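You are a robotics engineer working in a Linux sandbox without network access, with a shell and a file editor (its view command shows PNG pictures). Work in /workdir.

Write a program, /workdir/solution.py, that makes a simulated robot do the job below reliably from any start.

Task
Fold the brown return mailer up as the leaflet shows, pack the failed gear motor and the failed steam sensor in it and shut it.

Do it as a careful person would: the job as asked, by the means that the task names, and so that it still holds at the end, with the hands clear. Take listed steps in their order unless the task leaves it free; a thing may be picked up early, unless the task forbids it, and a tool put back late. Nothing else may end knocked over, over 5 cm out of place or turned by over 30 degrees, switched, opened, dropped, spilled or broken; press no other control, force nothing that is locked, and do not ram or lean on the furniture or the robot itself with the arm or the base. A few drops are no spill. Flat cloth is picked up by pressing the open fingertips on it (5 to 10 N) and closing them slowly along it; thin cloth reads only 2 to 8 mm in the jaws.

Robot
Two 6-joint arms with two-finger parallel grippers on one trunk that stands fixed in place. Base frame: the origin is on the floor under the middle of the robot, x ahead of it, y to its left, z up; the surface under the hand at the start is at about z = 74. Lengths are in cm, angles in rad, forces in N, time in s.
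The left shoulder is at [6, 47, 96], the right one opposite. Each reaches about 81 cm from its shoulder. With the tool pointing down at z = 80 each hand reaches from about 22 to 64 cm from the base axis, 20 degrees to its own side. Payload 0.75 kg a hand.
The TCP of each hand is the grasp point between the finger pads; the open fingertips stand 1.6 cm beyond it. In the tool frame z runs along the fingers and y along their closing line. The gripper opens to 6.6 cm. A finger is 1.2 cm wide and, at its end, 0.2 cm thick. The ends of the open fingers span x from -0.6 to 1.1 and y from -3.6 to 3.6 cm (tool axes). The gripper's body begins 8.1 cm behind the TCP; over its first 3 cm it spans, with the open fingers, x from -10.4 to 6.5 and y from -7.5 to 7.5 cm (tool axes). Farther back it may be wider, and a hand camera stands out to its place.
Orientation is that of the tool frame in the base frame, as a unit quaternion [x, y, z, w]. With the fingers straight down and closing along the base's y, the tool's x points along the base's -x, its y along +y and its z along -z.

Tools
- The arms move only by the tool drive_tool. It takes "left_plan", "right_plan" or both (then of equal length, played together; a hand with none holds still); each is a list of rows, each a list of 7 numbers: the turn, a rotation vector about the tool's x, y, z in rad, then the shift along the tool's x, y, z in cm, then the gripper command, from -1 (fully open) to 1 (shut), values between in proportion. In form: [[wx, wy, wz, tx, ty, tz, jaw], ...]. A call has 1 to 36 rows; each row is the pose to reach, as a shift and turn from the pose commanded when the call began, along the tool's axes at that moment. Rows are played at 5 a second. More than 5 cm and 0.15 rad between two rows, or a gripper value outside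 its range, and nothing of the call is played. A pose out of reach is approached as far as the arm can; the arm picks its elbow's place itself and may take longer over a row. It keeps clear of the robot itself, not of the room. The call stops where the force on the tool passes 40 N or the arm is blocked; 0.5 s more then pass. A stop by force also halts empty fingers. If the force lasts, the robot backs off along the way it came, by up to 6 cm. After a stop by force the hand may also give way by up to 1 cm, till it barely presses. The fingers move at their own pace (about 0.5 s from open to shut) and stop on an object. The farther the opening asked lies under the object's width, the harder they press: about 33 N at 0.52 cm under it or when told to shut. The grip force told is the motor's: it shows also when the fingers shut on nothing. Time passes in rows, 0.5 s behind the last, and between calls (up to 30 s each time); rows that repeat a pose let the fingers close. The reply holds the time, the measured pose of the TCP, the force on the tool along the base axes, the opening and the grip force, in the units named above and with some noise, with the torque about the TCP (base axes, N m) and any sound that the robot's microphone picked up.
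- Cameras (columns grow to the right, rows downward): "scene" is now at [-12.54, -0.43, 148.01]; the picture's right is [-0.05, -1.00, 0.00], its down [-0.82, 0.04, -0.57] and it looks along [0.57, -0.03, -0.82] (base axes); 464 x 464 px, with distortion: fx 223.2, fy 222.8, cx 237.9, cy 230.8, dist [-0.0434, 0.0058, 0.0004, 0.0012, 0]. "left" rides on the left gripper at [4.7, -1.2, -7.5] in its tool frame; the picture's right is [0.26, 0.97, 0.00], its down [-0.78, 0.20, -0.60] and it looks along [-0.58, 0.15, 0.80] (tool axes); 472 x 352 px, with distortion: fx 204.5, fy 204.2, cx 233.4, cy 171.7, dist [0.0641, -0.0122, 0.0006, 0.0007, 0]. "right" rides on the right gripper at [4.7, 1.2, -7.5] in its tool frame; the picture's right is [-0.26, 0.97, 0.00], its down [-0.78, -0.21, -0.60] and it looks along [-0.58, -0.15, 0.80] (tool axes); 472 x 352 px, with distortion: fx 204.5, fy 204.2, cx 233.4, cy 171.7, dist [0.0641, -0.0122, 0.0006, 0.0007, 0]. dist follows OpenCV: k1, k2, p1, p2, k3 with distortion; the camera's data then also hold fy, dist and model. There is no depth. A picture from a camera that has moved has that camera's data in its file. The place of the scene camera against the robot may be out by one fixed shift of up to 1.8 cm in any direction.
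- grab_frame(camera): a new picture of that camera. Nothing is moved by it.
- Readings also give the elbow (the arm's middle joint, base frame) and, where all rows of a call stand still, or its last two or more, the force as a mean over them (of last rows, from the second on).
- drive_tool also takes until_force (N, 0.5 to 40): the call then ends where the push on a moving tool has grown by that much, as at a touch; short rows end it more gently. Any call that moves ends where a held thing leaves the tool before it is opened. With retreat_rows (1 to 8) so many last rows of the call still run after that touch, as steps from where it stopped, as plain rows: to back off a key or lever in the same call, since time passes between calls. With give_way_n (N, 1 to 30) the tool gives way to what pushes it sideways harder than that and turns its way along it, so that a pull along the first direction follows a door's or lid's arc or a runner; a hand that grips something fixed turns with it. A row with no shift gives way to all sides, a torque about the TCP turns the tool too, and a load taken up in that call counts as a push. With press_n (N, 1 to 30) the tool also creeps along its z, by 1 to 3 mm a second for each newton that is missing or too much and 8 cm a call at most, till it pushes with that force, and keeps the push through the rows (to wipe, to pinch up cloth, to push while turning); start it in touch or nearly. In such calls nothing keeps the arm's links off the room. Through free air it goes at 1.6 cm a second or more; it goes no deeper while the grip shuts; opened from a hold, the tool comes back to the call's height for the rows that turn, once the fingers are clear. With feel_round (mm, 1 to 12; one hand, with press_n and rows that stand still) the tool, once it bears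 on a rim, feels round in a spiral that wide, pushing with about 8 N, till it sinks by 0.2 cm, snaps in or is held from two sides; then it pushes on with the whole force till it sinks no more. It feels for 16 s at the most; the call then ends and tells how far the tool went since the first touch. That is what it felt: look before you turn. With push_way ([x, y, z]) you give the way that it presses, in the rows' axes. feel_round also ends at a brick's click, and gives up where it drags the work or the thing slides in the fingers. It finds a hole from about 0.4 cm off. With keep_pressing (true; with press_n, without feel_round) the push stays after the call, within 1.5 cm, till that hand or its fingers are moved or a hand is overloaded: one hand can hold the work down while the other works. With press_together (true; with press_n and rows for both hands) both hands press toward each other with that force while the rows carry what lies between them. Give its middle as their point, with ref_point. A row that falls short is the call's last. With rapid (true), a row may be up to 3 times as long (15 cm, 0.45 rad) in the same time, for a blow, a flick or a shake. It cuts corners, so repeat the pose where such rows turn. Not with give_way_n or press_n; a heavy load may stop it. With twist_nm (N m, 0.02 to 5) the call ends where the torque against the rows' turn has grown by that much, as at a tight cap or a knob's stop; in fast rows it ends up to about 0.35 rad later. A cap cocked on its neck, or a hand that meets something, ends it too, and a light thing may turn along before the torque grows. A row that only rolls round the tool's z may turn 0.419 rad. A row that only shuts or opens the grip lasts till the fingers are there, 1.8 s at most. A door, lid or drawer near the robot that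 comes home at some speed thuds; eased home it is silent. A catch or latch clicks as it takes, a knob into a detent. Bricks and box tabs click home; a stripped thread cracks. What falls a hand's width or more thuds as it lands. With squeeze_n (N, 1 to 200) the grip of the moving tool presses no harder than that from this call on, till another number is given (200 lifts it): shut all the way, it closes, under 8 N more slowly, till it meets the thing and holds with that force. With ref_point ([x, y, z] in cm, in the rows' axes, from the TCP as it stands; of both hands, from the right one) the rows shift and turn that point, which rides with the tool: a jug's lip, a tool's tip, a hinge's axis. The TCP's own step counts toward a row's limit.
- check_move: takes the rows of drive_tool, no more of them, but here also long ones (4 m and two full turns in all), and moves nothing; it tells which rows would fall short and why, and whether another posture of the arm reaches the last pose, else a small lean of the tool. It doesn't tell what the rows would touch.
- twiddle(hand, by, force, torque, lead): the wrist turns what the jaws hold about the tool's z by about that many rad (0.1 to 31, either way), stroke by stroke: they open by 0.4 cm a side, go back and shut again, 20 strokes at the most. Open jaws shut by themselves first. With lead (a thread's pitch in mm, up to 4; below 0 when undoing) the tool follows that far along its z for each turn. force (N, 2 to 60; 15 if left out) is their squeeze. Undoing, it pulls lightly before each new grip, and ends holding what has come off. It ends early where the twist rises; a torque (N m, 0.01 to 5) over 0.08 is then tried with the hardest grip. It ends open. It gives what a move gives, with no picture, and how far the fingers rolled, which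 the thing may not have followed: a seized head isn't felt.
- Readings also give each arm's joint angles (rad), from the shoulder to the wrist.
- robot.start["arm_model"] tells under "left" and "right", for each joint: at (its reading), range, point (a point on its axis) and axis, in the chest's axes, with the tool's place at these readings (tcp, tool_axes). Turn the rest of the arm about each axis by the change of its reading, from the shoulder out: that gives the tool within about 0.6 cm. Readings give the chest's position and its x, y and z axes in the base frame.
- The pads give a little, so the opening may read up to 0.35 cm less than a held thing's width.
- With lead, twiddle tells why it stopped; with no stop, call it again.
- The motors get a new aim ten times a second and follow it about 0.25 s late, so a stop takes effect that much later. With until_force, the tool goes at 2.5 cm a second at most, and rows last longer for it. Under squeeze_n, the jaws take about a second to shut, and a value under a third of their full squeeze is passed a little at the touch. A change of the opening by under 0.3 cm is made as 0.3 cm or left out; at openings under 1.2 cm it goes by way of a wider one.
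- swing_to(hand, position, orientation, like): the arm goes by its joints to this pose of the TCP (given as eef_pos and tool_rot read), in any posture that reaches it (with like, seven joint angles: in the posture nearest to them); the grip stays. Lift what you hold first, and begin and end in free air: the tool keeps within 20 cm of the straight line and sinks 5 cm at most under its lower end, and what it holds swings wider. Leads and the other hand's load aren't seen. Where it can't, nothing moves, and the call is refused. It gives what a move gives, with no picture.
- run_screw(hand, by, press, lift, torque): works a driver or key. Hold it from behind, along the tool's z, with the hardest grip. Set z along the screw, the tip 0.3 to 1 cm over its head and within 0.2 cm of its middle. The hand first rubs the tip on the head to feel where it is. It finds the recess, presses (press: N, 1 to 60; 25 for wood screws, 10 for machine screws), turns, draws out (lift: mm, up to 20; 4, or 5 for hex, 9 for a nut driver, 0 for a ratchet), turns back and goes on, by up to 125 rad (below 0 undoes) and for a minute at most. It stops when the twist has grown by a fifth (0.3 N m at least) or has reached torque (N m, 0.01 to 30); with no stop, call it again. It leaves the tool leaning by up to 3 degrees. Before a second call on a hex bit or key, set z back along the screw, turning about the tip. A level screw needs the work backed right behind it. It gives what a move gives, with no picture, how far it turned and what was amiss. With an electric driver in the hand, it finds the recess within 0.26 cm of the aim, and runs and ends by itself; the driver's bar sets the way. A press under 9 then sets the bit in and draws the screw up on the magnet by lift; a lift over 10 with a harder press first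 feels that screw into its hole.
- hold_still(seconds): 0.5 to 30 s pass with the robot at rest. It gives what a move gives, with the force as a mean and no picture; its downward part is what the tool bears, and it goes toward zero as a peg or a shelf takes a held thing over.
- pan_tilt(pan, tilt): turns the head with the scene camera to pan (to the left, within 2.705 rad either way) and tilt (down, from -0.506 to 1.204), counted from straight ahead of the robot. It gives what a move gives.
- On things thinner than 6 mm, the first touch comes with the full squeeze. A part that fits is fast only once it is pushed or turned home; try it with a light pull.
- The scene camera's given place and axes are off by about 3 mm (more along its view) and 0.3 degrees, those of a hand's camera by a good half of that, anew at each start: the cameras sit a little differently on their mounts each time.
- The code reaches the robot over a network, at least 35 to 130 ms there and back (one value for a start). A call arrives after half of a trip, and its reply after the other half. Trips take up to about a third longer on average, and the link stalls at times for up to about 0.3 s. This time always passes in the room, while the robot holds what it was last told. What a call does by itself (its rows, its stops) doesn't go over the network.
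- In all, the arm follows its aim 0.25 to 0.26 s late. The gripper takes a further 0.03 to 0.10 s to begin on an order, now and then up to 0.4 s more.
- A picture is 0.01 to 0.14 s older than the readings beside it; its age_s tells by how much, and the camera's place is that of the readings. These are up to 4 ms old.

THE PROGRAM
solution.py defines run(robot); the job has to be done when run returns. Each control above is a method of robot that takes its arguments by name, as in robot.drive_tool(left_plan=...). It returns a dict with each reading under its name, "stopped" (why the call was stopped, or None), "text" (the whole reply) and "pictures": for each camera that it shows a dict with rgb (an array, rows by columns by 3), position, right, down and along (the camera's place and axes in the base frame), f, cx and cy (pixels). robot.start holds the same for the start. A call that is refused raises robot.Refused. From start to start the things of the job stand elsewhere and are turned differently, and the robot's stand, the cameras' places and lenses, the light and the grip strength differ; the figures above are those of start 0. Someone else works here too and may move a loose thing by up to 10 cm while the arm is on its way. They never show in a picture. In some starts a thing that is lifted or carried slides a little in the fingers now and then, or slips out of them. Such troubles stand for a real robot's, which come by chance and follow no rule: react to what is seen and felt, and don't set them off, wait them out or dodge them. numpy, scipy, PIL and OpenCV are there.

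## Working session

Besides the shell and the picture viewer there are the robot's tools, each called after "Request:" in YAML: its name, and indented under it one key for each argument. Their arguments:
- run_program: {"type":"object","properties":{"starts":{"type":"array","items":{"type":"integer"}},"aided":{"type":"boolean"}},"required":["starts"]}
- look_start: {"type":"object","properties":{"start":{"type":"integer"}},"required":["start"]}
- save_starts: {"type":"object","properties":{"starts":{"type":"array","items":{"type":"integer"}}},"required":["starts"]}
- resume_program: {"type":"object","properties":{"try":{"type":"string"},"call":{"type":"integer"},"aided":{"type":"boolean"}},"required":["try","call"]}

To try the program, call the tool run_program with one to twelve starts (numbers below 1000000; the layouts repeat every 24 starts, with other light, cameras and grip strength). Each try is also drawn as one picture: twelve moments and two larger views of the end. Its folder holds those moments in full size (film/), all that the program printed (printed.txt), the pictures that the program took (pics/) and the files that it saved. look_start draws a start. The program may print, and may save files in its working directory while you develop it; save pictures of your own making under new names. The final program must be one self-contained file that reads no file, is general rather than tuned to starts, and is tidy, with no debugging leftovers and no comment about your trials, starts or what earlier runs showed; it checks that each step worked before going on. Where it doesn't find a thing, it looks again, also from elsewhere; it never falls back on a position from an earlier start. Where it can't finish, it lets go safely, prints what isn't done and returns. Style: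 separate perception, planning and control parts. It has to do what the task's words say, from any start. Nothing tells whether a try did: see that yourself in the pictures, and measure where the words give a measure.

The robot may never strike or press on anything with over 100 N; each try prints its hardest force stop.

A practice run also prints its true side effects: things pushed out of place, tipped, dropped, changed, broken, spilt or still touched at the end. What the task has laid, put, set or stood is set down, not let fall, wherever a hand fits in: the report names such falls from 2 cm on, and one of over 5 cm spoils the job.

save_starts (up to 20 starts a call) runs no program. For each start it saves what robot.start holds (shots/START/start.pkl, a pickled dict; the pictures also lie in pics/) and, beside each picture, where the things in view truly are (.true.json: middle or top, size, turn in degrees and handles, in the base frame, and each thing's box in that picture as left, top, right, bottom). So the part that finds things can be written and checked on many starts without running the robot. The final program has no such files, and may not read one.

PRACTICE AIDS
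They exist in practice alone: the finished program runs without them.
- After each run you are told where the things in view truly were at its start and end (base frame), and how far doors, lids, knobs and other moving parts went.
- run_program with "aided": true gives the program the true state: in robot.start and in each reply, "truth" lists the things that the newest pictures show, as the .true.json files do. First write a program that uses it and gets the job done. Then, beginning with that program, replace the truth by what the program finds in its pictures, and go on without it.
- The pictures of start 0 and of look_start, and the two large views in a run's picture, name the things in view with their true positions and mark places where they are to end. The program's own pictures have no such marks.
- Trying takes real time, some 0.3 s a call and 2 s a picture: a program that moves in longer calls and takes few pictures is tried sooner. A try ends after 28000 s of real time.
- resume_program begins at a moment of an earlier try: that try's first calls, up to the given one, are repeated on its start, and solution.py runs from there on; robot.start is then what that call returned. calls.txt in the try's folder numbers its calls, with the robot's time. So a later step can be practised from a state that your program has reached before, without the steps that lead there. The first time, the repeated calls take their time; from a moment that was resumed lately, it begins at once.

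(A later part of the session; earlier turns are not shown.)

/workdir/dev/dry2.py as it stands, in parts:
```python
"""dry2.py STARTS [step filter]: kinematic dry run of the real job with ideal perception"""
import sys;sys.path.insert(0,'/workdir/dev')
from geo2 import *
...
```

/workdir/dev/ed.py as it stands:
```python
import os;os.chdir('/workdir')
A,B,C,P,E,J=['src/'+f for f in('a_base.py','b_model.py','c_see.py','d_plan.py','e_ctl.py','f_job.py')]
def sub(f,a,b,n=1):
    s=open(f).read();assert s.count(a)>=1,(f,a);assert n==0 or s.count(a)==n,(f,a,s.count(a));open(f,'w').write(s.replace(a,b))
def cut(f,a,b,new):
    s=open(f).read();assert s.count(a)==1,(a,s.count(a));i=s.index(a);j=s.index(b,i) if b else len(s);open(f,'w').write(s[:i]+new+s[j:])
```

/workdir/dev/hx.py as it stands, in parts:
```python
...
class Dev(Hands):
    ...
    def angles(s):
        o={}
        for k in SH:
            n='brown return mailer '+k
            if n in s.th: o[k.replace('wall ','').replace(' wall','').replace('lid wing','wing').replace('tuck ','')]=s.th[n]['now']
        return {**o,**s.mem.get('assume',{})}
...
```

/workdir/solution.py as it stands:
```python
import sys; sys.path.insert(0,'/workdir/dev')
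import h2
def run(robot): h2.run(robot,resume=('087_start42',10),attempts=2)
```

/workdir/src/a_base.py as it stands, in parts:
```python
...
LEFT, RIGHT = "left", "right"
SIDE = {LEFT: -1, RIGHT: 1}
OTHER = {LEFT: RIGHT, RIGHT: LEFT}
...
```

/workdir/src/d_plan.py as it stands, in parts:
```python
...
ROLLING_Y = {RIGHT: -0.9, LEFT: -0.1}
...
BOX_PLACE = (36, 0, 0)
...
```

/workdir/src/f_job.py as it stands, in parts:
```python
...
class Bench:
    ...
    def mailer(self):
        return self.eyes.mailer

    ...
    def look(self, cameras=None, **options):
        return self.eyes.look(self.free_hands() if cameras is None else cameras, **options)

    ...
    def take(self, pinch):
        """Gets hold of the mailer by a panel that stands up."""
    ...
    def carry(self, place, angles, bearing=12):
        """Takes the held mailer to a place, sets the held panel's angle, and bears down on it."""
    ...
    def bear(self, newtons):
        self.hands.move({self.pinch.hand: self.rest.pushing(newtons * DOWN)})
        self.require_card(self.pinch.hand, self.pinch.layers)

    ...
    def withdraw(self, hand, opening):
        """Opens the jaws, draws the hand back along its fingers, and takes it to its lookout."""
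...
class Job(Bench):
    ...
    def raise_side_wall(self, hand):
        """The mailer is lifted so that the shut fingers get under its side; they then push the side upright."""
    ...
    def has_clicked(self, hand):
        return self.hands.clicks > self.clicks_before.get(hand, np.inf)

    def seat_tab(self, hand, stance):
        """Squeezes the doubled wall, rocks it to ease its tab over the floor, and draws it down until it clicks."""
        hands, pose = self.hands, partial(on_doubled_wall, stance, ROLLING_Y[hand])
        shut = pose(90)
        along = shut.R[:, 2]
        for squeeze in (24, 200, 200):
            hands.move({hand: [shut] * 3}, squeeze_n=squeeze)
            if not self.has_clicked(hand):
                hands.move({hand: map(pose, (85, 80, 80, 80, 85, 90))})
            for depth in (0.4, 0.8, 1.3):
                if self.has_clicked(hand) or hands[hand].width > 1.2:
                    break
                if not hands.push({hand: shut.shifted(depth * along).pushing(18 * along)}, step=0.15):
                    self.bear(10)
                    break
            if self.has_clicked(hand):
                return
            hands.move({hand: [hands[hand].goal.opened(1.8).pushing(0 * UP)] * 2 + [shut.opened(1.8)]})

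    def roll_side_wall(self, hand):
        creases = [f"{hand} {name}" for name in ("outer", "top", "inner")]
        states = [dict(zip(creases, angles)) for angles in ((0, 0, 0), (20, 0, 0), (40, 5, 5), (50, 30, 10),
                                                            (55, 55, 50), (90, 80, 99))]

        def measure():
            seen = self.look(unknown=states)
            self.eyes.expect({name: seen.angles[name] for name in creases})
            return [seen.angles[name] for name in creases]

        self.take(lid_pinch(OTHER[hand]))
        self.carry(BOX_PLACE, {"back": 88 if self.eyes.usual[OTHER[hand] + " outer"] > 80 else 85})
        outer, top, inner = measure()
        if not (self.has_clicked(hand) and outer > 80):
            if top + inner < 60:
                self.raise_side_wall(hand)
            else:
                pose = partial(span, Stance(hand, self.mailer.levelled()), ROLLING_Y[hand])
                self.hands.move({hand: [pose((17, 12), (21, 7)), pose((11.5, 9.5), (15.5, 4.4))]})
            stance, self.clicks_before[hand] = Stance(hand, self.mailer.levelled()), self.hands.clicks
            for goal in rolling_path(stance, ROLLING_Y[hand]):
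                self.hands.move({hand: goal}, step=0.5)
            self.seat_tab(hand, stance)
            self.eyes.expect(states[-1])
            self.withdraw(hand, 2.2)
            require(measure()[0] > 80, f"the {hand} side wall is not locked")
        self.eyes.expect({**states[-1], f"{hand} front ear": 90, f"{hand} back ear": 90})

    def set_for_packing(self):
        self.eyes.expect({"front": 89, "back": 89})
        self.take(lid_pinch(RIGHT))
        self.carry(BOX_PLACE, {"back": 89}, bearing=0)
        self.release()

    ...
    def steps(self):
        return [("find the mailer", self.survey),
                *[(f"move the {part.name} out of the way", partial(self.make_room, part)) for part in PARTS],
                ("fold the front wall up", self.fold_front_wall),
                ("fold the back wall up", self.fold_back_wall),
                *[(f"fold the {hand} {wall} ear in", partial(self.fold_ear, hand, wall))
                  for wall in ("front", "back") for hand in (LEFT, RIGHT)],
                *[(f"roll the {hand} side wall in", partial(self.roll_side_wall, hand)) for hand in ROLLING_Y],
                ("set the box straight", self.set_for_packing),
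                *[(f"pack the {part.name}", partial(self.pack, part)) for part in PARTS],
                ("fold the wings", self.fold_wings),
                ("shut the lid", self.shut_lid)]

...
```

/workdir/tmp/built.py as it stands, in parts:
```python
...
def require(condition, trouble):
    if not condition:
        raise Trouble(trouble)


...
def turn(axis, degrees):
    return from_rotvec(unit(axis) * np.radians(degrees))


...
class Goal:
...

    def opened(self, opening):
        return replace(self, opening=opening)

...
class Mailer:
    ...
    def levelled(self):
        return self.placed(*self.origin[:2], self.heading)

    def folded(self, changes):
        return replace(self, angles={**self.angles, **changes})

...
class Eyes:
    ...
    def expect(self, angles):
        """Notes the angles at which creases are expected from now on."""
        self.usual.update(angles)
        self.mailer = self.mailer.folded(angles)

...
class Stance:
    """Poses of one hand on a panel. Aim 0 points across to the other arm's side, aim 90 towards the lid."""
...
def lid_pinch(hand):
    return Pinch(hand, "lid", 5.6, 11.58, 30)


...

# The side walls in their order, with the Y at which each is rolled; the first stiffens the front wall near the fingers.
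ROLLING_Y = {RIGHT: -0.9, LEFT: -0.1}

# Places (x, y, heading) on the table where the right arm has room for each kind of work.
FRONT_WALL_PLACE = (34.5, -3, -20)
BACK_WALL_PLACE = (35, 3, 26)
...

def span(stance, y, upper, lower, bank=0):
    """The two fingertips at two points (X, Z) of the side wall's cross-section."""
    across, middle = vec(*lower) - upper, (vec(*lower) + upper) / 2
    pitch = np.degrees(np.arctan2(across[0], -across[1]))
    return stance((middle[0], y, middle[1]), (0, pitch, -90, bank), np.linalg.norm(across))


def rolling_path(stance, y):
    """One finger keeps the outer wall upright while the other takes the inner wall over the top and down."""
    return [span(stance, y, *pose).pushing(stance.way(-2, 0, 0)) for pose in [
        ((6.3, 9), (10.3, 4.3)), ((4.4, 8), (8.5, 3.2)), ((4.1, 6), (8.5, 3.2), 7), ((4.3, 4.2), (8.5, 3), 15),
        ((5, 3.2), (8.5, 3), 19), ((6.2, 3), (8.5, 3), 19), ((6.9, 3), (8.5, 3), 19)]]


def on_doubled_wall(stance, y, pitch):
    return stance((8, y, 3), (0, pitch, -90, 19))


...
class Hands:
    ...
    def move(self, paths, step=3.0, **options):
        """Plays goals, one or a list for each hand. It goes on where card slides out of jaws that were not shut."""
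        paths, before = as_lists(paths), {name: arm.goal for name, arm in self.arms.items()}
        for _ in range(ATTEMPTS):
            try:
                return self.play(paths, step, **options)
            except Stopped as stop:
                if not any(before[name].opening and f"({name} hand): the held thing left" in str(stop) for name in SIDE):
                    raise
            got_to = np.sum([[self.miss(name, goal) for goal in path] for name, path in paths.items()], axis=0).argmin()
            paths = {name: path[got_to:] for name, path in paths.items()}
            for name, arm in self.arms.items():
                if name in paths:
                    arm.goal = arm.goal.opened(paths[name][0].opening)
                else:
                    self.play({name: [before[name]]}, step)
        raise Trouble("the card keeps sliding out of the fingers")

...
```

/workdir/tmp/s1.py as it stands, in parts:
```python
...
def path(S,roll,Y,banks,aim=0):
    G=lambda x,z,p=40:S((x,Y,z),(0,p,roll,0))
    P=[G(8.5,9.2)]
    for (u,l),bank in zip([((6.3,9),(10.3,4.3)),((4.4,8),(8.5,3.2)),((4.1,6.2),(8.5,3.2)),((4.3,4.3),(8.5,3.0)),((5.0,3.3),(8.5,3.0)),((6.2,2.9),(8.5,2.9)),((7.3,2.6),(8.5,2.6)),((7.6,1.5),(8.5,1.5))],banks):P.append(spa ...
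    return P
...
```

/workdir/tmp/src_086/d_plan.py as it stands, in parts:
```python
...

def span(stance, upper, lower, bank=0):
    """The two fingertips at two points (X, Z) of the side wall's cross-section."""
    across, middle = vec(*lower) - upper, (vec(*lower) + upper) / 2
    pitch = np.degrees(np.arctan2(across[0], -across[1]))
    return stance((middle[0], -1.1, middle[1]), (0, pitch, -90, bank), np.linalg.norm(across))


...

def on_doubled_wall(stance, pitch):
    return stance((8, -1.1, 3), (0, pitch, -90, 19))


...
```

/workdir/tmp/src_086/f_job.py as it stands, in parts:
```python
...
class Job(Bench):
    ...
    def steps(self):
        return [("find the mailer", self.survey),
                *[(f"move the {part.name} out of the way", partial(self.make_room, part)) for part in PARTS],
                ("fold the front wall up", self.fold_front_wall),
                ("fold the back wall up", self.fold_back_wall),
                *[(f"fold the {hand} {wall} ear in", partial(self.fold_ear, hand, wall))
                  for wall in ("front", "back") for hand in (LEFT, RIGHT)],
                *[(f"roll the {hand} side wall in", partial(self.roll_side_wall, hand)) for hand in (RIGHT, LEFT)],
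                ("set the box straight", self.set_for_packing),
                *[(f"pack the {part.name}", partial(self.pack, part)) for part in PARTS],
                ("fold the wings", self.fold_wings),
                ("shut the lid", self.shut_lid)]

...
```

```bash
cd /workdir; awk '/=== 10 /,/=== 11 /' runs/086_start30/log.txt | cut -c1-200 | sed -e 's/<[a-z_]*:[0-9]*//' | tail -22; grep -n "def work" -A16 tmp/src_086/f_job.py; grep -n "def rolling_path" -A6 tmp/src_086/d_plan.py; for d in runs/087_start*; do awk '/=== 10 /,/=== 11 /' $d/log.txt | grep "move roll_side_wall:316" | sed -n '5p' | cut -c1-150; done
```

```text
[289] 399s move raise_side_wall:274 | l [22.9 -1.9 6.2] e[0. -0.1 0.2] F[0 1 2] w0.0 | r [5.7 5.2 9.9] e[0.1 -0. -0.4] F[-5 6 -5] w0.2 | box[36.3, 0.8, 77.3] -3 t1 L=-3
[290] 400s reach raise_side_wall:275 | l [21.8 -1.2 1.5] e[0.1 0.1 0.1] F[1 -4 2] w0.0 | r [5.8 5.1 10.4] e[-0. -0. 0.1] F[0 -1 -5] w0.2 | box[36.2, 1.0, 77.9] -2 t2
[291] 402s move raise_side_wall:277 | l [19.4 -1.4 1.3] e[0.4 0.3 0. ] F[3 -5 4] w0.0 | box[36.6, 0.7, 78.0] -2 t2
[292] 404s move raise_side_wall:278 | l [18.2 -1. 2.5] e[0.2 0.1 -0.1] F[-1 3 -6] w0.0 | r [5.9 5.3 7.3] e[-0. 0.3 0.5] F[3 -3 3] w0.2 | box[36.3, 1.0, 75.1] -1 t4 L=-0 lo=13 lt=7 l
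[293] 405s move bear:71 | r [5.8 5.4 6.8] e[0.1 0.2 0. ] F[-1 2 10] w0.2 | box[36.1, 0.8, 74.7] -1 t4
[294] 408s move raise_side_wall:280 | l [8.8 -0.8 9.2] e[0.3 0.2 -0. ] F[4 -5 3] w0.0 | box[36.1, 0.8, 74.6] -1 t4 lo=84 lt=5 li=4
[295] LOOK raise_side_wall:283  0.1s ag[0.84, 0.97] d[ 0.44 -0.12 -0.42] -0.4 F=81/89 lt=-3/5 li=9/4 rt=79/83 
[296] 410s move roll_side_wall:326 | l [8.1 -0.4 6.8] e[-0.2 0.1 0.2] F[6 -6 4] w6.16 | box[36.0, 0.7, 74.4] -1 t2 lo=90 lt=29 li=12
[297] 412s move roll_side_wall:326 | l [6.4 -0.3 5.7] e[-0. 0.2 0.1] F[6 -4 4] w6.17 | box[36.0, 0.7, 74.3] -1 t2 lt=59
[298] 414s move roll_side_wall:326 | l [6.3 -0.4 4.7] e[-0. 0.1 0.1] F[1 1 -2] w5.18 | box[36.0, 0.7, 74.3] -1 t1 lt=88 li=9
[299] 415s move roll_side_wall:326 | l [6.4 -0.2 3.9] e[-0. 0.2 0.3] F[8 -3 6] w4.41 | box[36.0, 0.7, 74.2] 0 t1 lt=100 li=20
[300] 416s move roll_side_wall:326 | l [7.2 -0. 3.3] e[0.7 1. 0.2] F[11 -3 5] w3.4 | box[36.3, 0.9, 74.3] -3 t1 li=45
[301] 418s move roll_side_wall:326 | l [7.4 -0.3 3.2] e[0. 0.4 0.2] F[7 -2 2] w2.16 | box[36.2, 0.7, 74.2] -1 t0 L=-2 li=59
[302] 419s move roll_side_wall:326 | l [7.6 -0.4 3.2] e[-0.1 0.3 0.2] F[-8 7 -2] w1.96 | box[36.2, 0.7, 74.1] -1 t0 lt=96 li=66
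[303] 420s move seat_tab:301 | l [7.7 -0.5 3.2] e[-0.3 0.2 0.2] F[-10 6 -4] w1.75 | lt=88 li=77
  !! 304 seat_tab:303 ['heard: click']
[304] 422s move seat_tab:303 | l [8. -0.4 3.2] e[0.2 0.2 0.2] F[7 -5 6] w0.86 | box[36.0, 0.9, 74.2] -2 t0 lt=80 li=100
[305] 423s move withdraw:94 | l [8. -0.3 2.9] e[-0. -0. -0.3] F[2 -2 2] w2.18 | box[36.0, 0.9, 74.3] -1 t2
[306] 425s move withdraw:98 | l [16.8 -2.9 12.8] e[-0. -0. -0.2] F[-6 4 -2] w2.18 |
[307] 428s reach park:35 | l [17.8 0.5 17.8] e[-0. -0.2 -0.2] F[3 -5 0] w6.61 |
[309] LOOK roll_side_wall:330 l 0.1s ag[0.98, 0.99] d[-0.03  0.08  0.02] -0.5 lfe=82/89 lbe=81/89 lt=66/80 rt=79/83 
=== 11 set the box straight (resume call 309) t=428
286:    def work(self, hand, path, **options):
287-        """A move of jaws that are not meant to keep hold of anything; it goes on if something slides out of them."""
288-        for _ in range(3):
289-            try:
290-                return self.hands.move({hand: path}, **options)
291-            except Stopped as stop:
292-                require("left the tool" in str(stop), str(stop))
293-                self.bear(10)
294-        raise Trouble("the side wall keeps sliding out of the fingers")
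295-
296-    def seat_tab(self, hand, stance):
297-        """Squeezes the doubled wall, rocks it to ease its tab over the floor, and draws it down until it clicks."""
298-        shut, clicks = on_doubled_wall(stance, 90), self.hands.clicks
299-        along = shut.R[:, 2]
300-        for squeeze in (24, 200, 200):
301-            self.work(hand, [shut] * 3, squeeze_n=squeeze)
302-            if self.hands.clicks == clicks:
267:def rolling_path(stance):
268-    """One finger keeps the outer wall upright while the other takes the inner wall over the top and down."""
269-    return [span(stance, *pose).pushing(stance.way(-2, 0, 0)) for pose in [
270-        ((6.3, 9), (10.3, 4.3)), ((4.4, 8), (8.5, 3.2)), ((4.1, 6), (8.5, 3.2), 7), ((4.3, 4.2), (8.5, 3), 15),
271-        ((5, 3.2), (8.5, 3), 19), ((6.2, 3), (8.5, 3), 19), ((6.9, 3), (8.5, 3), 19)]]
272-
273-
[297] 398s move roll_side_wall:316 | l [7.3 -0.2 3.3] e[0.7 1.2 0.2] F[12 -2 6] w3.63 | box[36.2, 0.0, 74.2] -3 t1 li=45
[272] 377s move roll_side_wall:316 | l [6.6 -1.1 3.1] e[-0.1 0.1 0. ] F[6 -1 0] w3.44 | box[34.6, 0.1, 74.2] 2 t0 li=37
[268] 397s move roll_side_wall:316 | l [7.3 -0.4 3.3] e[0.7 1. 0.2] F[12 -3 5] w3.43 | box[35.1, 0.6, 74.2] -2 t0 li=42
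[274] 372s move roll_side_wall:316 | l [7.4 0. 3.4] e[0.7 1.3 0.3] F[11 -2 5] w3.55 | box[35.8, 0.7, 74.2] -1 t0 li=46
[271] 385s move roll_side_wall:316 | l [7.3 -0.2 3.2] e[0.9 1.2 0.1] F[5 1 3] w3.4 | box[36.2, 0.5, 74.2] -3 t0 li=45
[269] 385s move roll_side_wall:316 | l [7.4 -0.1 3.1] e[0.8 1.1 0. ] F[2 2 2] w3.4 | box[35.9, -0.3, 74.2] -1 t0 li=50
[277] 386s move roll_side_wall:316 | l [7.2 -0.2 3.3] e[0.6 1.2 0.2] F[11 -3 5] w3.5 | box[35.9, -0.1, 74.2] -3 t0 li=47
[276] 375s move roll_side_wall:316 | l [7.1 -0.8 3.4] e[0.6 0.7 0.3] F[11 -4 4] w3.44 | box[35.5, 0.0, 74.2] -2 t0 B=89 L=0 li=42
[289] 408s move roll_side_wall:316 | l [7.2 -0.5 3.3] e[0.6 1. 0.2] F[12 -4 7] w3.37 | box[35.9, 0.7, 74.2] -2 t0 li=43
[269] 367s move roll_side_wall:316 | l [7.3 -0.4 3.3] e[0.6 1. 0.2] F[10 -4 5] w3.36 | box[34.9, 0.4, 74.2] -4 t0 li=46
[270] 393s move roll_side_wall:316 | l [7.2 -0.3 3.3] e[0.7 1. 0.2] F[12 -4 7] w3.39 | box[35.1, 0.0, 74.2] -4 t1 li=48
```

```bash
cd /workdir; ls runs/089_start42/film | head -20; grep -n "" runs/089_start42/calls.txt | sed -n '268,274p' | cut -c1-250
```

```text
00_0s.png
01_35s.png
02_72s.png
03_106s.png
04_181s.png
05_253s.png
06_317s.png
07_417s.png
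08_480s.png
09_533s.png
10_576s.png
11_580s.png
268:268 380.1 s drive_tool
269:269 382.0 s drive_tool
270:270 383.0 s drive_tool
271:271 384.2 s drive_tool
272:272 385.2 s drive_tool
273:273 386.5 s drive_tool
274:274 387.7 s drive_tool
```

```bash
cd /workdir; cat > tmp/e.py <<'X'
import sys;sys.path.insert(0,'/workdir/dev')
from ed import *
sub(P,"def span(stance, y, upper","def span(stance, upper")
sub(P,"(middle[0], y, middle[1])","(middle[0], -1.1, middle[1])")
sub(P,"def rolling_path(stance, y):","def rolling_path(stance):")
sub(P,"span(stance, y, *pose)","span(stance, *pose)")
sub(P,"def on_doubled_wall(stance, y, pitch):\n    return stance((8, y, 3)","def on_doubled_wall(stance, pitch):\n    return stance((8, -1.1, 3)")
cut(P,"\n# The side walls in their order","\n# Places","")
sub(J,"for hand in ROLLING_Y],","for hand in (RIGHT, LEFT)],")
sub(J,"stance, ROLLING_Y[hand])","stance)",0)
sub(A,'''    def opened(self, opening):''','''    def turned(self, axis, degrees):
        """Turned about the fingertips."""
        D = turn(axis, degrees)
        return replace(self, p=self.tip + D @ (self.p - self.tip), R=D @ self.R)

    def opened(self, opening):''')
cut(J,"    def roll_side_wall(","    def set_for_packing",'''    def lean_lid(self, degrees):
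        self.rest = self.rest.turned(self.mailer.axes[:, 0], -degrees)
        self.bear(10)

    def double_side_wall(self, hand):
        """Rolls the raised wall over and locks it, with the lid leaning back to make room for the gripper's body."""
        stance, self.clicks_before[hand] = Stance(hand, self.mailer.levelled()), self.hands.clicks
        self.lean_lid(10)
        for goal in rolling_path(stance):
            self.hands.move({hand: goal}, step=0.5)
        self.seat_tab(hand, stance)
        self.withdraw(hand, 2.2)
        self.lean_lid(-10)

    def roll_side_wall(self, hand):
        creases = [f"{hand} {name}" for name in ("outer", "top", "inner")]
        states = [dict(zip(creases, angles)) for angles in ((0, 0, 0), (20, 0, 0), (40, 5, 5), (50, 30, 10),
                                                            (55, 55, 50), (90, 80, 99))]

        def measure():
            seen = self.look(unknown=states)
            self.eyes.expect({name: seen.angles[name] for name in creases})
            return [seen.angles[name] for name in creases]

        self.take(lid_pinch(OTHER[hand]))
        self.carry(BOX_PLACE, {"back": 88 if self.eyes.usual[OTHER[hand] + " outer"] > 80 else 85})
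        outer, top, inner = measure()
        if not (self.has_clicked(hand) and outer > 80):
            if top + inner < 60:
                self.raise_side_wall(hand)
            else:
                stance = Stance(hand, self.mailer.levelled())
                self.hands.move({hand: [span(stance, (17, 12), (21, 7)), span(stance, (11.5, 9.5), (15.5, 4.4))]})
            self.eyes.expect(states[-1])
            self.double_side_wall(hand)
            require(measure()[0] > 80, f"the {hand} side wall is not locked")
        self.eyes.expect({**states[-1], f"{hand} front ear": 90, f"{hand} back ear": 90})

''')
sub(E,'''                if not any(before[name].opening and f"({name} hand): the held thing left" in str(stop) for name in SIDE):
''','''                loose = [name for name in SIDE if before[name].opening]
                if not any(f"({name} hand): the held thing left" in str(stop) for name in loose):
''')
X
python tmp/e.py; grep -n "def take" -A12 src/f_job.py | head -14; python dev/dry2.py 0 7 2>&1 | tail -40 | cut -c1-200; dev/stub "resume=('087_start42',9),stop=11,attempts=2"
```

```text
51:    def take(self, pinch):
52-        """Gets hold of the mailer by a panel that stands up."""
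53-        if self.pinch and (self.pinch.hand, self.pinch.panel) == (pinch.hand, pinch.panel):
54-            return
55-        self.release()
56-        goal = pinch.goal(self.look(), 3.5)
57-        self.hands.reach({pinch.hand: [goal.backed(12), goal.backed(7.5)]}, within=0.4)
58-        self.hands.reach({pinch.hand: goal}, step=2, within=0.2)
59-        self.close_on(pinch, goal)
60-        self.pinch, self.rest = pinch, goal.opened(0)
61-
62-    def carry(self, place, angles, bearing=12):
63-        """Takes the held mailer to a place, sets the held panel's angle, and bears down on it."""
--
time 495.40000000000026 calls 264 pics 105
```

Request:
resume_program:
  try: "087_start42"
  call: 206
  aided: true

```text
start 42: the program ran to its end; ended at 401 s after 80 calls; force stops 0; side effects: wr box lid is still touched; picture: runs/090_start42/film.png
truly, at the start (base frame, cm): brown return mailer middle [38.1, -5.7, 74.1], turned -52.0 degrees; failed gear motor middle [40.2, 32.2, 74.9], turned 74.0 degrees; brown return mailer inside top [38.5, -5.5, 74.3], turned -52.0 degrees; failed steam sensor middle [48.3, -32.3, 74.9], turned 42.0 degrees; brown return mailer left back ear middle [38.0, 7.0, 74.1], turned to 0.0 degrees (shut 90.0, open 0.0); brown return mailer left inner wall middle [27.3, 8.2, 74.1], turned to -0.0 degrees (shut 90.0, open 0.0); brown return mailer left wall top middle [29.3, 5.7, 74.1], turned to -0.0 degrees (shut 90.0, open 0.0); brown return mailer left outer wall middle [31.2, 3.2, 74.1], turned to -0.0 degrees (shut 90.0, open 0.0); brown return mailer left lid wing middle [44.7, 11.1, 74.1], turned to 0.0 degrees (shut 90.0, open 0.0); brown return mailer left front ear middle [25.9, -2.4, 74.1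], turned to -0.0 degrees (shut 90.0, open 0.0); brown return mailer back wall middle [44.3, -0.9, 74.1], turned to -0.0 degrees (shut 90.0, open 0.0); brown return mailer lid middle [50.4, 3.7, 74.1], turned to -0.0 degrees (shut 90.0, open 0.0); brown return mailer right front ear middle [38.3, -18.4, 74.1], turned to -0.0 degrees (shut 90.0, open 0.0); brown return mailer right inner wall middle [48.9, -19.7, 74.1], turned to -0.0 degrees (shut 90.0, open 0.0); brown return mailer right wall top middle [47.0, -17.2, 74.1], turned to -0.0 degrees (shut 90.0, open 0.0); brown return mailer right outer wall middle [45.0, -14.6, 74.1], turned to -0.0 degrees (shut 90.0, open 0.0)
truly, at the end (base frame, cm): brown return mailer middle [35.3, 0.2, 74.2], turned -89.0 degrees; failed gear motor middle [43.2, 39.2, 74.9], turned 74.0 degrees; brown return mailer inside top [35.7, 0.2, 74.3], turned -89.0 degrees; failed steam sensor middle [43.1, -39.0, 74.9], turned -55.0 degrees; brown return mailer right lid wing middle [40.4, -9.1, 84.7], turned to 0.1 degrees (shut 90.0, open 0.0); brown return mailer right wall top middle [35.4, -7.8, 80.0], turned to 80.5 degrees (shut 90.0, open 0.0); brown return mailer right back ear middle [38.2, -7.8, 76.9], turned to 89.4 degrees (shut 90.0, open 0.0); brown return mailer right inner wall middle [35.4, -7.5, 77.3], turned to 98.7 degrees (shut 90.0, open 0.0); brown return mailer right outer wall middle [35.4, -8.2, 77.1], turned to 89.6 degrees (shut 90.0, open 0.0); brown return mailer lid middle [40.3, 0.2, 84.7], turned to -0.1 degrees (shut 90.0, open 0.0); brown return mailer back wall middle [40.2, 0.2, 77.1], turned to 89.8 degrees (shut 90.0, open 0.0); brown return mailer right front ear middle [32.6, -7.9, 77.0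], turned to 89.4 degrees (shut 90.0, open 0.0); brown return mailer tuck flap middle [40.4, 0.2, 92.0], turned to 0.9 degrees (shut 90.0, open 0.0); brown return mailer front wall middle [30.4, 0.1, 77.1], turned to 89.3 degrees (shut 90.0, open 0.0); brown return mailer left lid wing middle [40.2, 9.5, 84.7], turned to 0.4 degrees (shut 90.0, open 0.0); brown return mailer left wall top middle [35.3, 8.2, 80.0], turned to 83.1 degrees (shut 90.0, open 0.0)
truly, parts that move: brown return mailer left back ear turns from 90 (shut) to 0 (open) degrees: 0 at the start, -24.2 to 172 on the way, 89.4 at the end; brown return mailer left inner wall turns from 90 (shut) to 0 (open) degrees: -0 at the start, -0 to 108.5 on the way, 96.1 at the end; brown return mailer left wall top turns from 90 (shut) to 0 (open) degrees: -0 at the start, -0 to 99.5 on the way, 83.1 at the end; brown return mailer left outer wall turns from 90 (shut) to 0 (open) degrees: -0 at the start, -0 to 90.4 on the way, 89.5 at the end; brown return mailer left lid wing turns from 90 (shut) to 0 (open) degrees: 0 at the start, 0 to 0.5 on the way, 0.4 at the end; brown return mailer left front ear turns from 90 (shut) to 0 (open) degrees: -0 at the start, -14.9 to 172 on the way, 89.4 at the end; brown return mailer back wall turns from 90 (shut) to 0 (open) degrees: -0 at the start, -0 to 141.2 on the way, 89.8 at the end; brown return mailer lid turns from 90 (shut) to 0 (open) degrees: -0 at the start, -9.9 to 4.3 on the way, -0.1 at the end
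ALL DONE (resume call 285) t=401
```

```bash
cd /workdir; W=200 dev/lg 090 "double_side|lean_lid|seat_tab|##|!!|measure|END" | sed -e 's/motor.*//' -e 's/<[a-z_]*:[0-9]*//'
```

```text
--- /workdir/runs/090_start42
[212] LOOK measure:341 r 0.1s ag[0.98, 0.98] d[-0.17  0.08  0.02] 0.0 lfe=87/91 rt=-5/0 
[221] 318s move bear:77 | l [5.5 5.9 6.9] e[0.4 0.8 0.1] F[3 -1 13] w0.18 | L=-9
[222] 320s move double_side_wall:330 | r [8. -1. 7.1] e[-0.2 0.3 0.4] F[3 -3 6] w6.14 | box[35.7, 0.9, 74.1] -2 t0 rfe=92 rbe=92 ro=91 rt=24 ri=13
[223] 321s move double_side_wall:330 | r [6.5 -1. 5.7] e[0.1 0.3 0.1] F[7 -2 4] w6.1 | box[35.7, 0.9, 74.2] -2 t0 rfe=95 rbe=96 rt=51
[224] 323s move double_side_wall:330 | r [6.2 -0.8 4.6] e[-0.1 0.2 0. ] F[2 0 -1] w5.22 | box[35.6, 0.9, 74.1] -3 t0 rt=82 ri=10
[225] 324s move double_side_wall:330 | r [6.3 -0.9 3.8] e[-0.1 0.2 0.2] F[8 -4 6] w4.4 | rt=87 ri=32
[226] 325s move double_side_wall:330 | r [6.6 -0.7 3.3] e[-0.1 0.3 0.2] F[8 -3 4] w3.44 | ri=52
  !! 227 double_side_wall:330 ['stopped in row 2 (right hand): the held thing left the tool; the commanded pose is now the measured one']
[229] 328s move double_side_wall:330 | r [7.4 -0.8 3. ] e[-0. 0.3 0. ] F[-7 6 -3] w2.26 | box[35.6, 1.0, 74.1] -2 t0 rbe=90 ri=70
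[230] 330s move double_side_wall:330 | r [7.6 -0.9 3. ] e[-0.1 0.2 0. ] F[-8 6 0] w1.74 | rfe=89 ri=80
[231] 331s move seat_tab:308 | r [7.8 -0.8 3.1] e[-0.2 0.2 0.1] F[-8 4 0] w1.33 | box[35.6, 1.0, 74.1] -3 t0 rt=75 ri=96
[232] 333s move seat_tab:310 | r [8. -0.8 3. ] e[0.2 0.1 -0. ] F[8 -4 4] w0.85 | box[35.2, 0.7, 74.2] -1 t0 ri=104
  !! 233 seat_tab:314 ['heard: click']
[233] 334s move seat_tab:314 | r [7.9 -0.7 2.7] e[0.2 0.1 0.1] F[6 -10 26] w0.89 | box[35.2, 0.7, 74.1] -1 t0 rt=80 ri=100
[234] 336s move withdraw:97 | r [7.9 -0.6 2.7] e[0.2 0.1 0.1] F[6 -5 9] w0.85 | F=87
[235] 337s move withdraw:100 | r [7.7 -0.7 2.7] e[-0.2 -0. -0. ] F[6 -3 2] w2.15 | box[35.2, 0.7, 74.6] -1 t5 B=88
[236] 338s move withdraw:104 | r [16.3 -3.5 12.8] e[-0.3 -0. -0.2] F[-6 3 -1] w2.15 |
[238] 343s move bear:77 | l [5.5 6. 6.8] e[0.3 0.4 0. ] F[-3 5 9] w0.18 | box[35.2, 0.8, 74.8] -1 t8 L=2
[240] LOOK measure:341 r 0.1s ag[0.94, 0.95] d[ 0.05 -0.07 -0.18] -0.3 rfe=79/89 rbe=80/89 rt=69/81 
[254] LOOK measure:341 l 0.1s ag[0.97, 0.98] d[-0.08 -0.01 -0.06] -0.1 lfe=87/91 rfe=80/89 rbe=81/89 
[264] 373s move bear:77 | r [5.6 5. 6.9] e[0. 0.3 0.1] F[1 -1 11] w0.18 | box[35.5, 0.5, 74.3] 0 t1 L=-9
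[265] 374s move double_side_wall:330 | l [8. -0.8 7. ] e[-0.1 0.2 0.4] F[3 -3 4] w6.18 | box[35.5, 0.4, 74.2] 0 t0 lo=90 lt=25 li=13
[266] 376s move double_side_wall:330 | l [6.4 -0.8 5.7] e[0.1 0.2 0.1] F[9 -4 5] w6.18 | lt=55
[267] 378s move double_side_wall:330 | l [6.3 -0.8 4.5] e[0.1 0. -0.1] F[5 -1 -1] w5.22 | box[35.4, 0.3, 74.1] 1 t0 lt=85 li=10
[268] 379s move double_side_wall:330 | l [6.4 -0.7 3.7] e[0.1 0.1 0.1] F[10 -4 6] w4.25 | lt=100 li=21
  !! 269 double_side_wall:330 ['stopped in row 3 (left hand): the held thing left the tool; the commanded pose is now the measured one']
[271] 382s move double_side_wall:330 | l [6.8 -0.6 3.2] e[0.1 0.2 0.1] F[7 -2 1] w3.44 | box[35.4, 0.3, 74.2] 1 t0 li=40
  !! 272 double_side_wall:330 ['stopped in row 2 (left hand): the held thing left the tool; the commanded pose is now the measured one']
[274] 385s move double_side_wall:330 | l [7.4 -0.5 3.1] e[-0. 0.1 0.1] F[7 -2 2] w2.22 | box[35.3, 0.1, 74.2] 1 t0 li=58
[275] 387s move double_side_wall:330 | l [7.6 -0.5 3.1] e[-0.2 0.1 0.1] F[-5 4 -1] w1.89 | box[35.3, 0.1, 74.1] 1 t0 lfe=89 lt=93 li=69
[276] 388s move seat_tab:308 | l [7.7 -0.6 3.1] e[-0.4 0.1 0.1] F[-11 6 -2] w1.78 | lt=90 li=74
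[277] 390s move seat_tab:310 | l [8. -0.5 3.1] e[-0. 0.2 0.1] F[8 -4 6] w0.93 | box[35.3, 0.2, 74.1] 1 t0 lt=70 li=108
  !! 278 seat_tab:314 ['heard: click']
[278] 392s move seat_tab:314 | l [8. -0.4 2.8] e[0. 0.2 0.2] F[4 -8 25] w0.89 | lt=83 li=98
[279] 393s move withdraw:97 | l [8. -0.4 2.8] e[-0. 0.2 0.2] F[6 -5 11] w0.89 |
[280] 394s move withdraw:100 | l [7.9 -0.3 2.7] e[-0.1 0.1 -0.1] F[-1 0 2] w2.18 | box[35.3, 0.2, 74.2] 1 t0
[281] 396s move withdraw:104 | l [17. -2.8 12.6] e[-0.1 -0. -0.4] F[-7 3 -2] w2.18 | box[35.3, 0.2, 74.2] 1 t1 F=89
[283] 401s move bear:77 | r [5.5 4.9 6.9] e[0.2 0. 0.1] F[-1 4 9] w0.18 | box[35.3, 0.2, 74.2] 1 t0 L=-0
[285] LOOK measure:341 l 0.1s ag[0.95, 0.98] d[-0.07 -0.01 -0.06] -0.2 lfe=78/89 lbe=79/89 lt=67/83 rfe=81/89 
## ALL DONE (resume call 285) t=401
END box[35.3, 0.2, 74.2] 1 t0 F=89 B=90 lfe=89 lbe=89 lo=90 lt=83 li=96 rfe=89 rbe=89 ro=90 rt=80 ri=99 
```

```bash
cd /workdir; cat > tmp/e.py <<'X'
import sys;sys.path.insert(0,'/workdir/dev')
from ed import *
cut(A,"    def turned(self","    def opened(","")
sub(J,"self.rest = self.rest.turned(self.mailer.axes[:, 0], -degrees)",'self.rest = self.pinch.goal(self.mailer.levelled().folded({"back": 88, "lid": -degrees}))')
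sub(J,"self.lean_lid(-10)","self.lean_lid(0)")
sub(J,'''{"back": 88 if self.eyes.usual[OTHER[hand] + " outer"] > 80 else 85}''','''{"back": 88}''')
X
python tmp/e.py; dev/dall 2>&1 | tail -30 | cut -c1-200; dev/build tmp/built.py; dev/stub "attempts=4"
```

```text
    r FAR 2.3
== fold the front wall up
    r PLAT 2.7[3,6,7]; LIM2 10.7[6]; HAND 1.6[6]
== pack the steam sensor
    r LIM6 12.3[3]; SING 17.6[3]
== move the gear motor out of the way
    l FAR 2.8[4]
== fold the back wall up
    l LIM6 13.9[6]
== move the steam sensor out of the way
    r FAR 2.3[7]
== find the mailer
    r JUMP 4.1[11]
== fold the front wall up
    r PLAT 1.9[12,13,14,16,18,19,20,23]; LIM2 11.3[13,14,16,18,19,20,23]; HAND 1.2[13,14,16,18,19,20,23]
    l HAND 1.2[12,15,17,21,22]; PLAT 2.0[12,15,17,19,21,22]; LIM2 13.9[12,15,17,21,22]
== fold the back wall up
    r LIM6 13.8[12,15,17,21,22]
== fold the left front ear in
    r PLAT 2.7[12,15,17,21,22]
== fold the left back ear in
    r FAR 2.3
== move the steam sensor out of the way
    r FAR -1.3[13,16,20,21]
== fold the back wall up
    l LIM6 13.8[13,14,16,18,19,20,23]
== find the mailer
    c MOTOR 0.3[15]
    l JUMP 2.9[16,19]
    r JUMP 3.8[17]
1837 lines; long: []
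```

```bash
cd /workdir; rm -rf tmp/src_091; cp -r src tmp/src_091; dev/build; python -m pyflakes solution.py 2>&1 | head
```

```text
1837 lines; long: []
python3.13: No module named pyflakes
```

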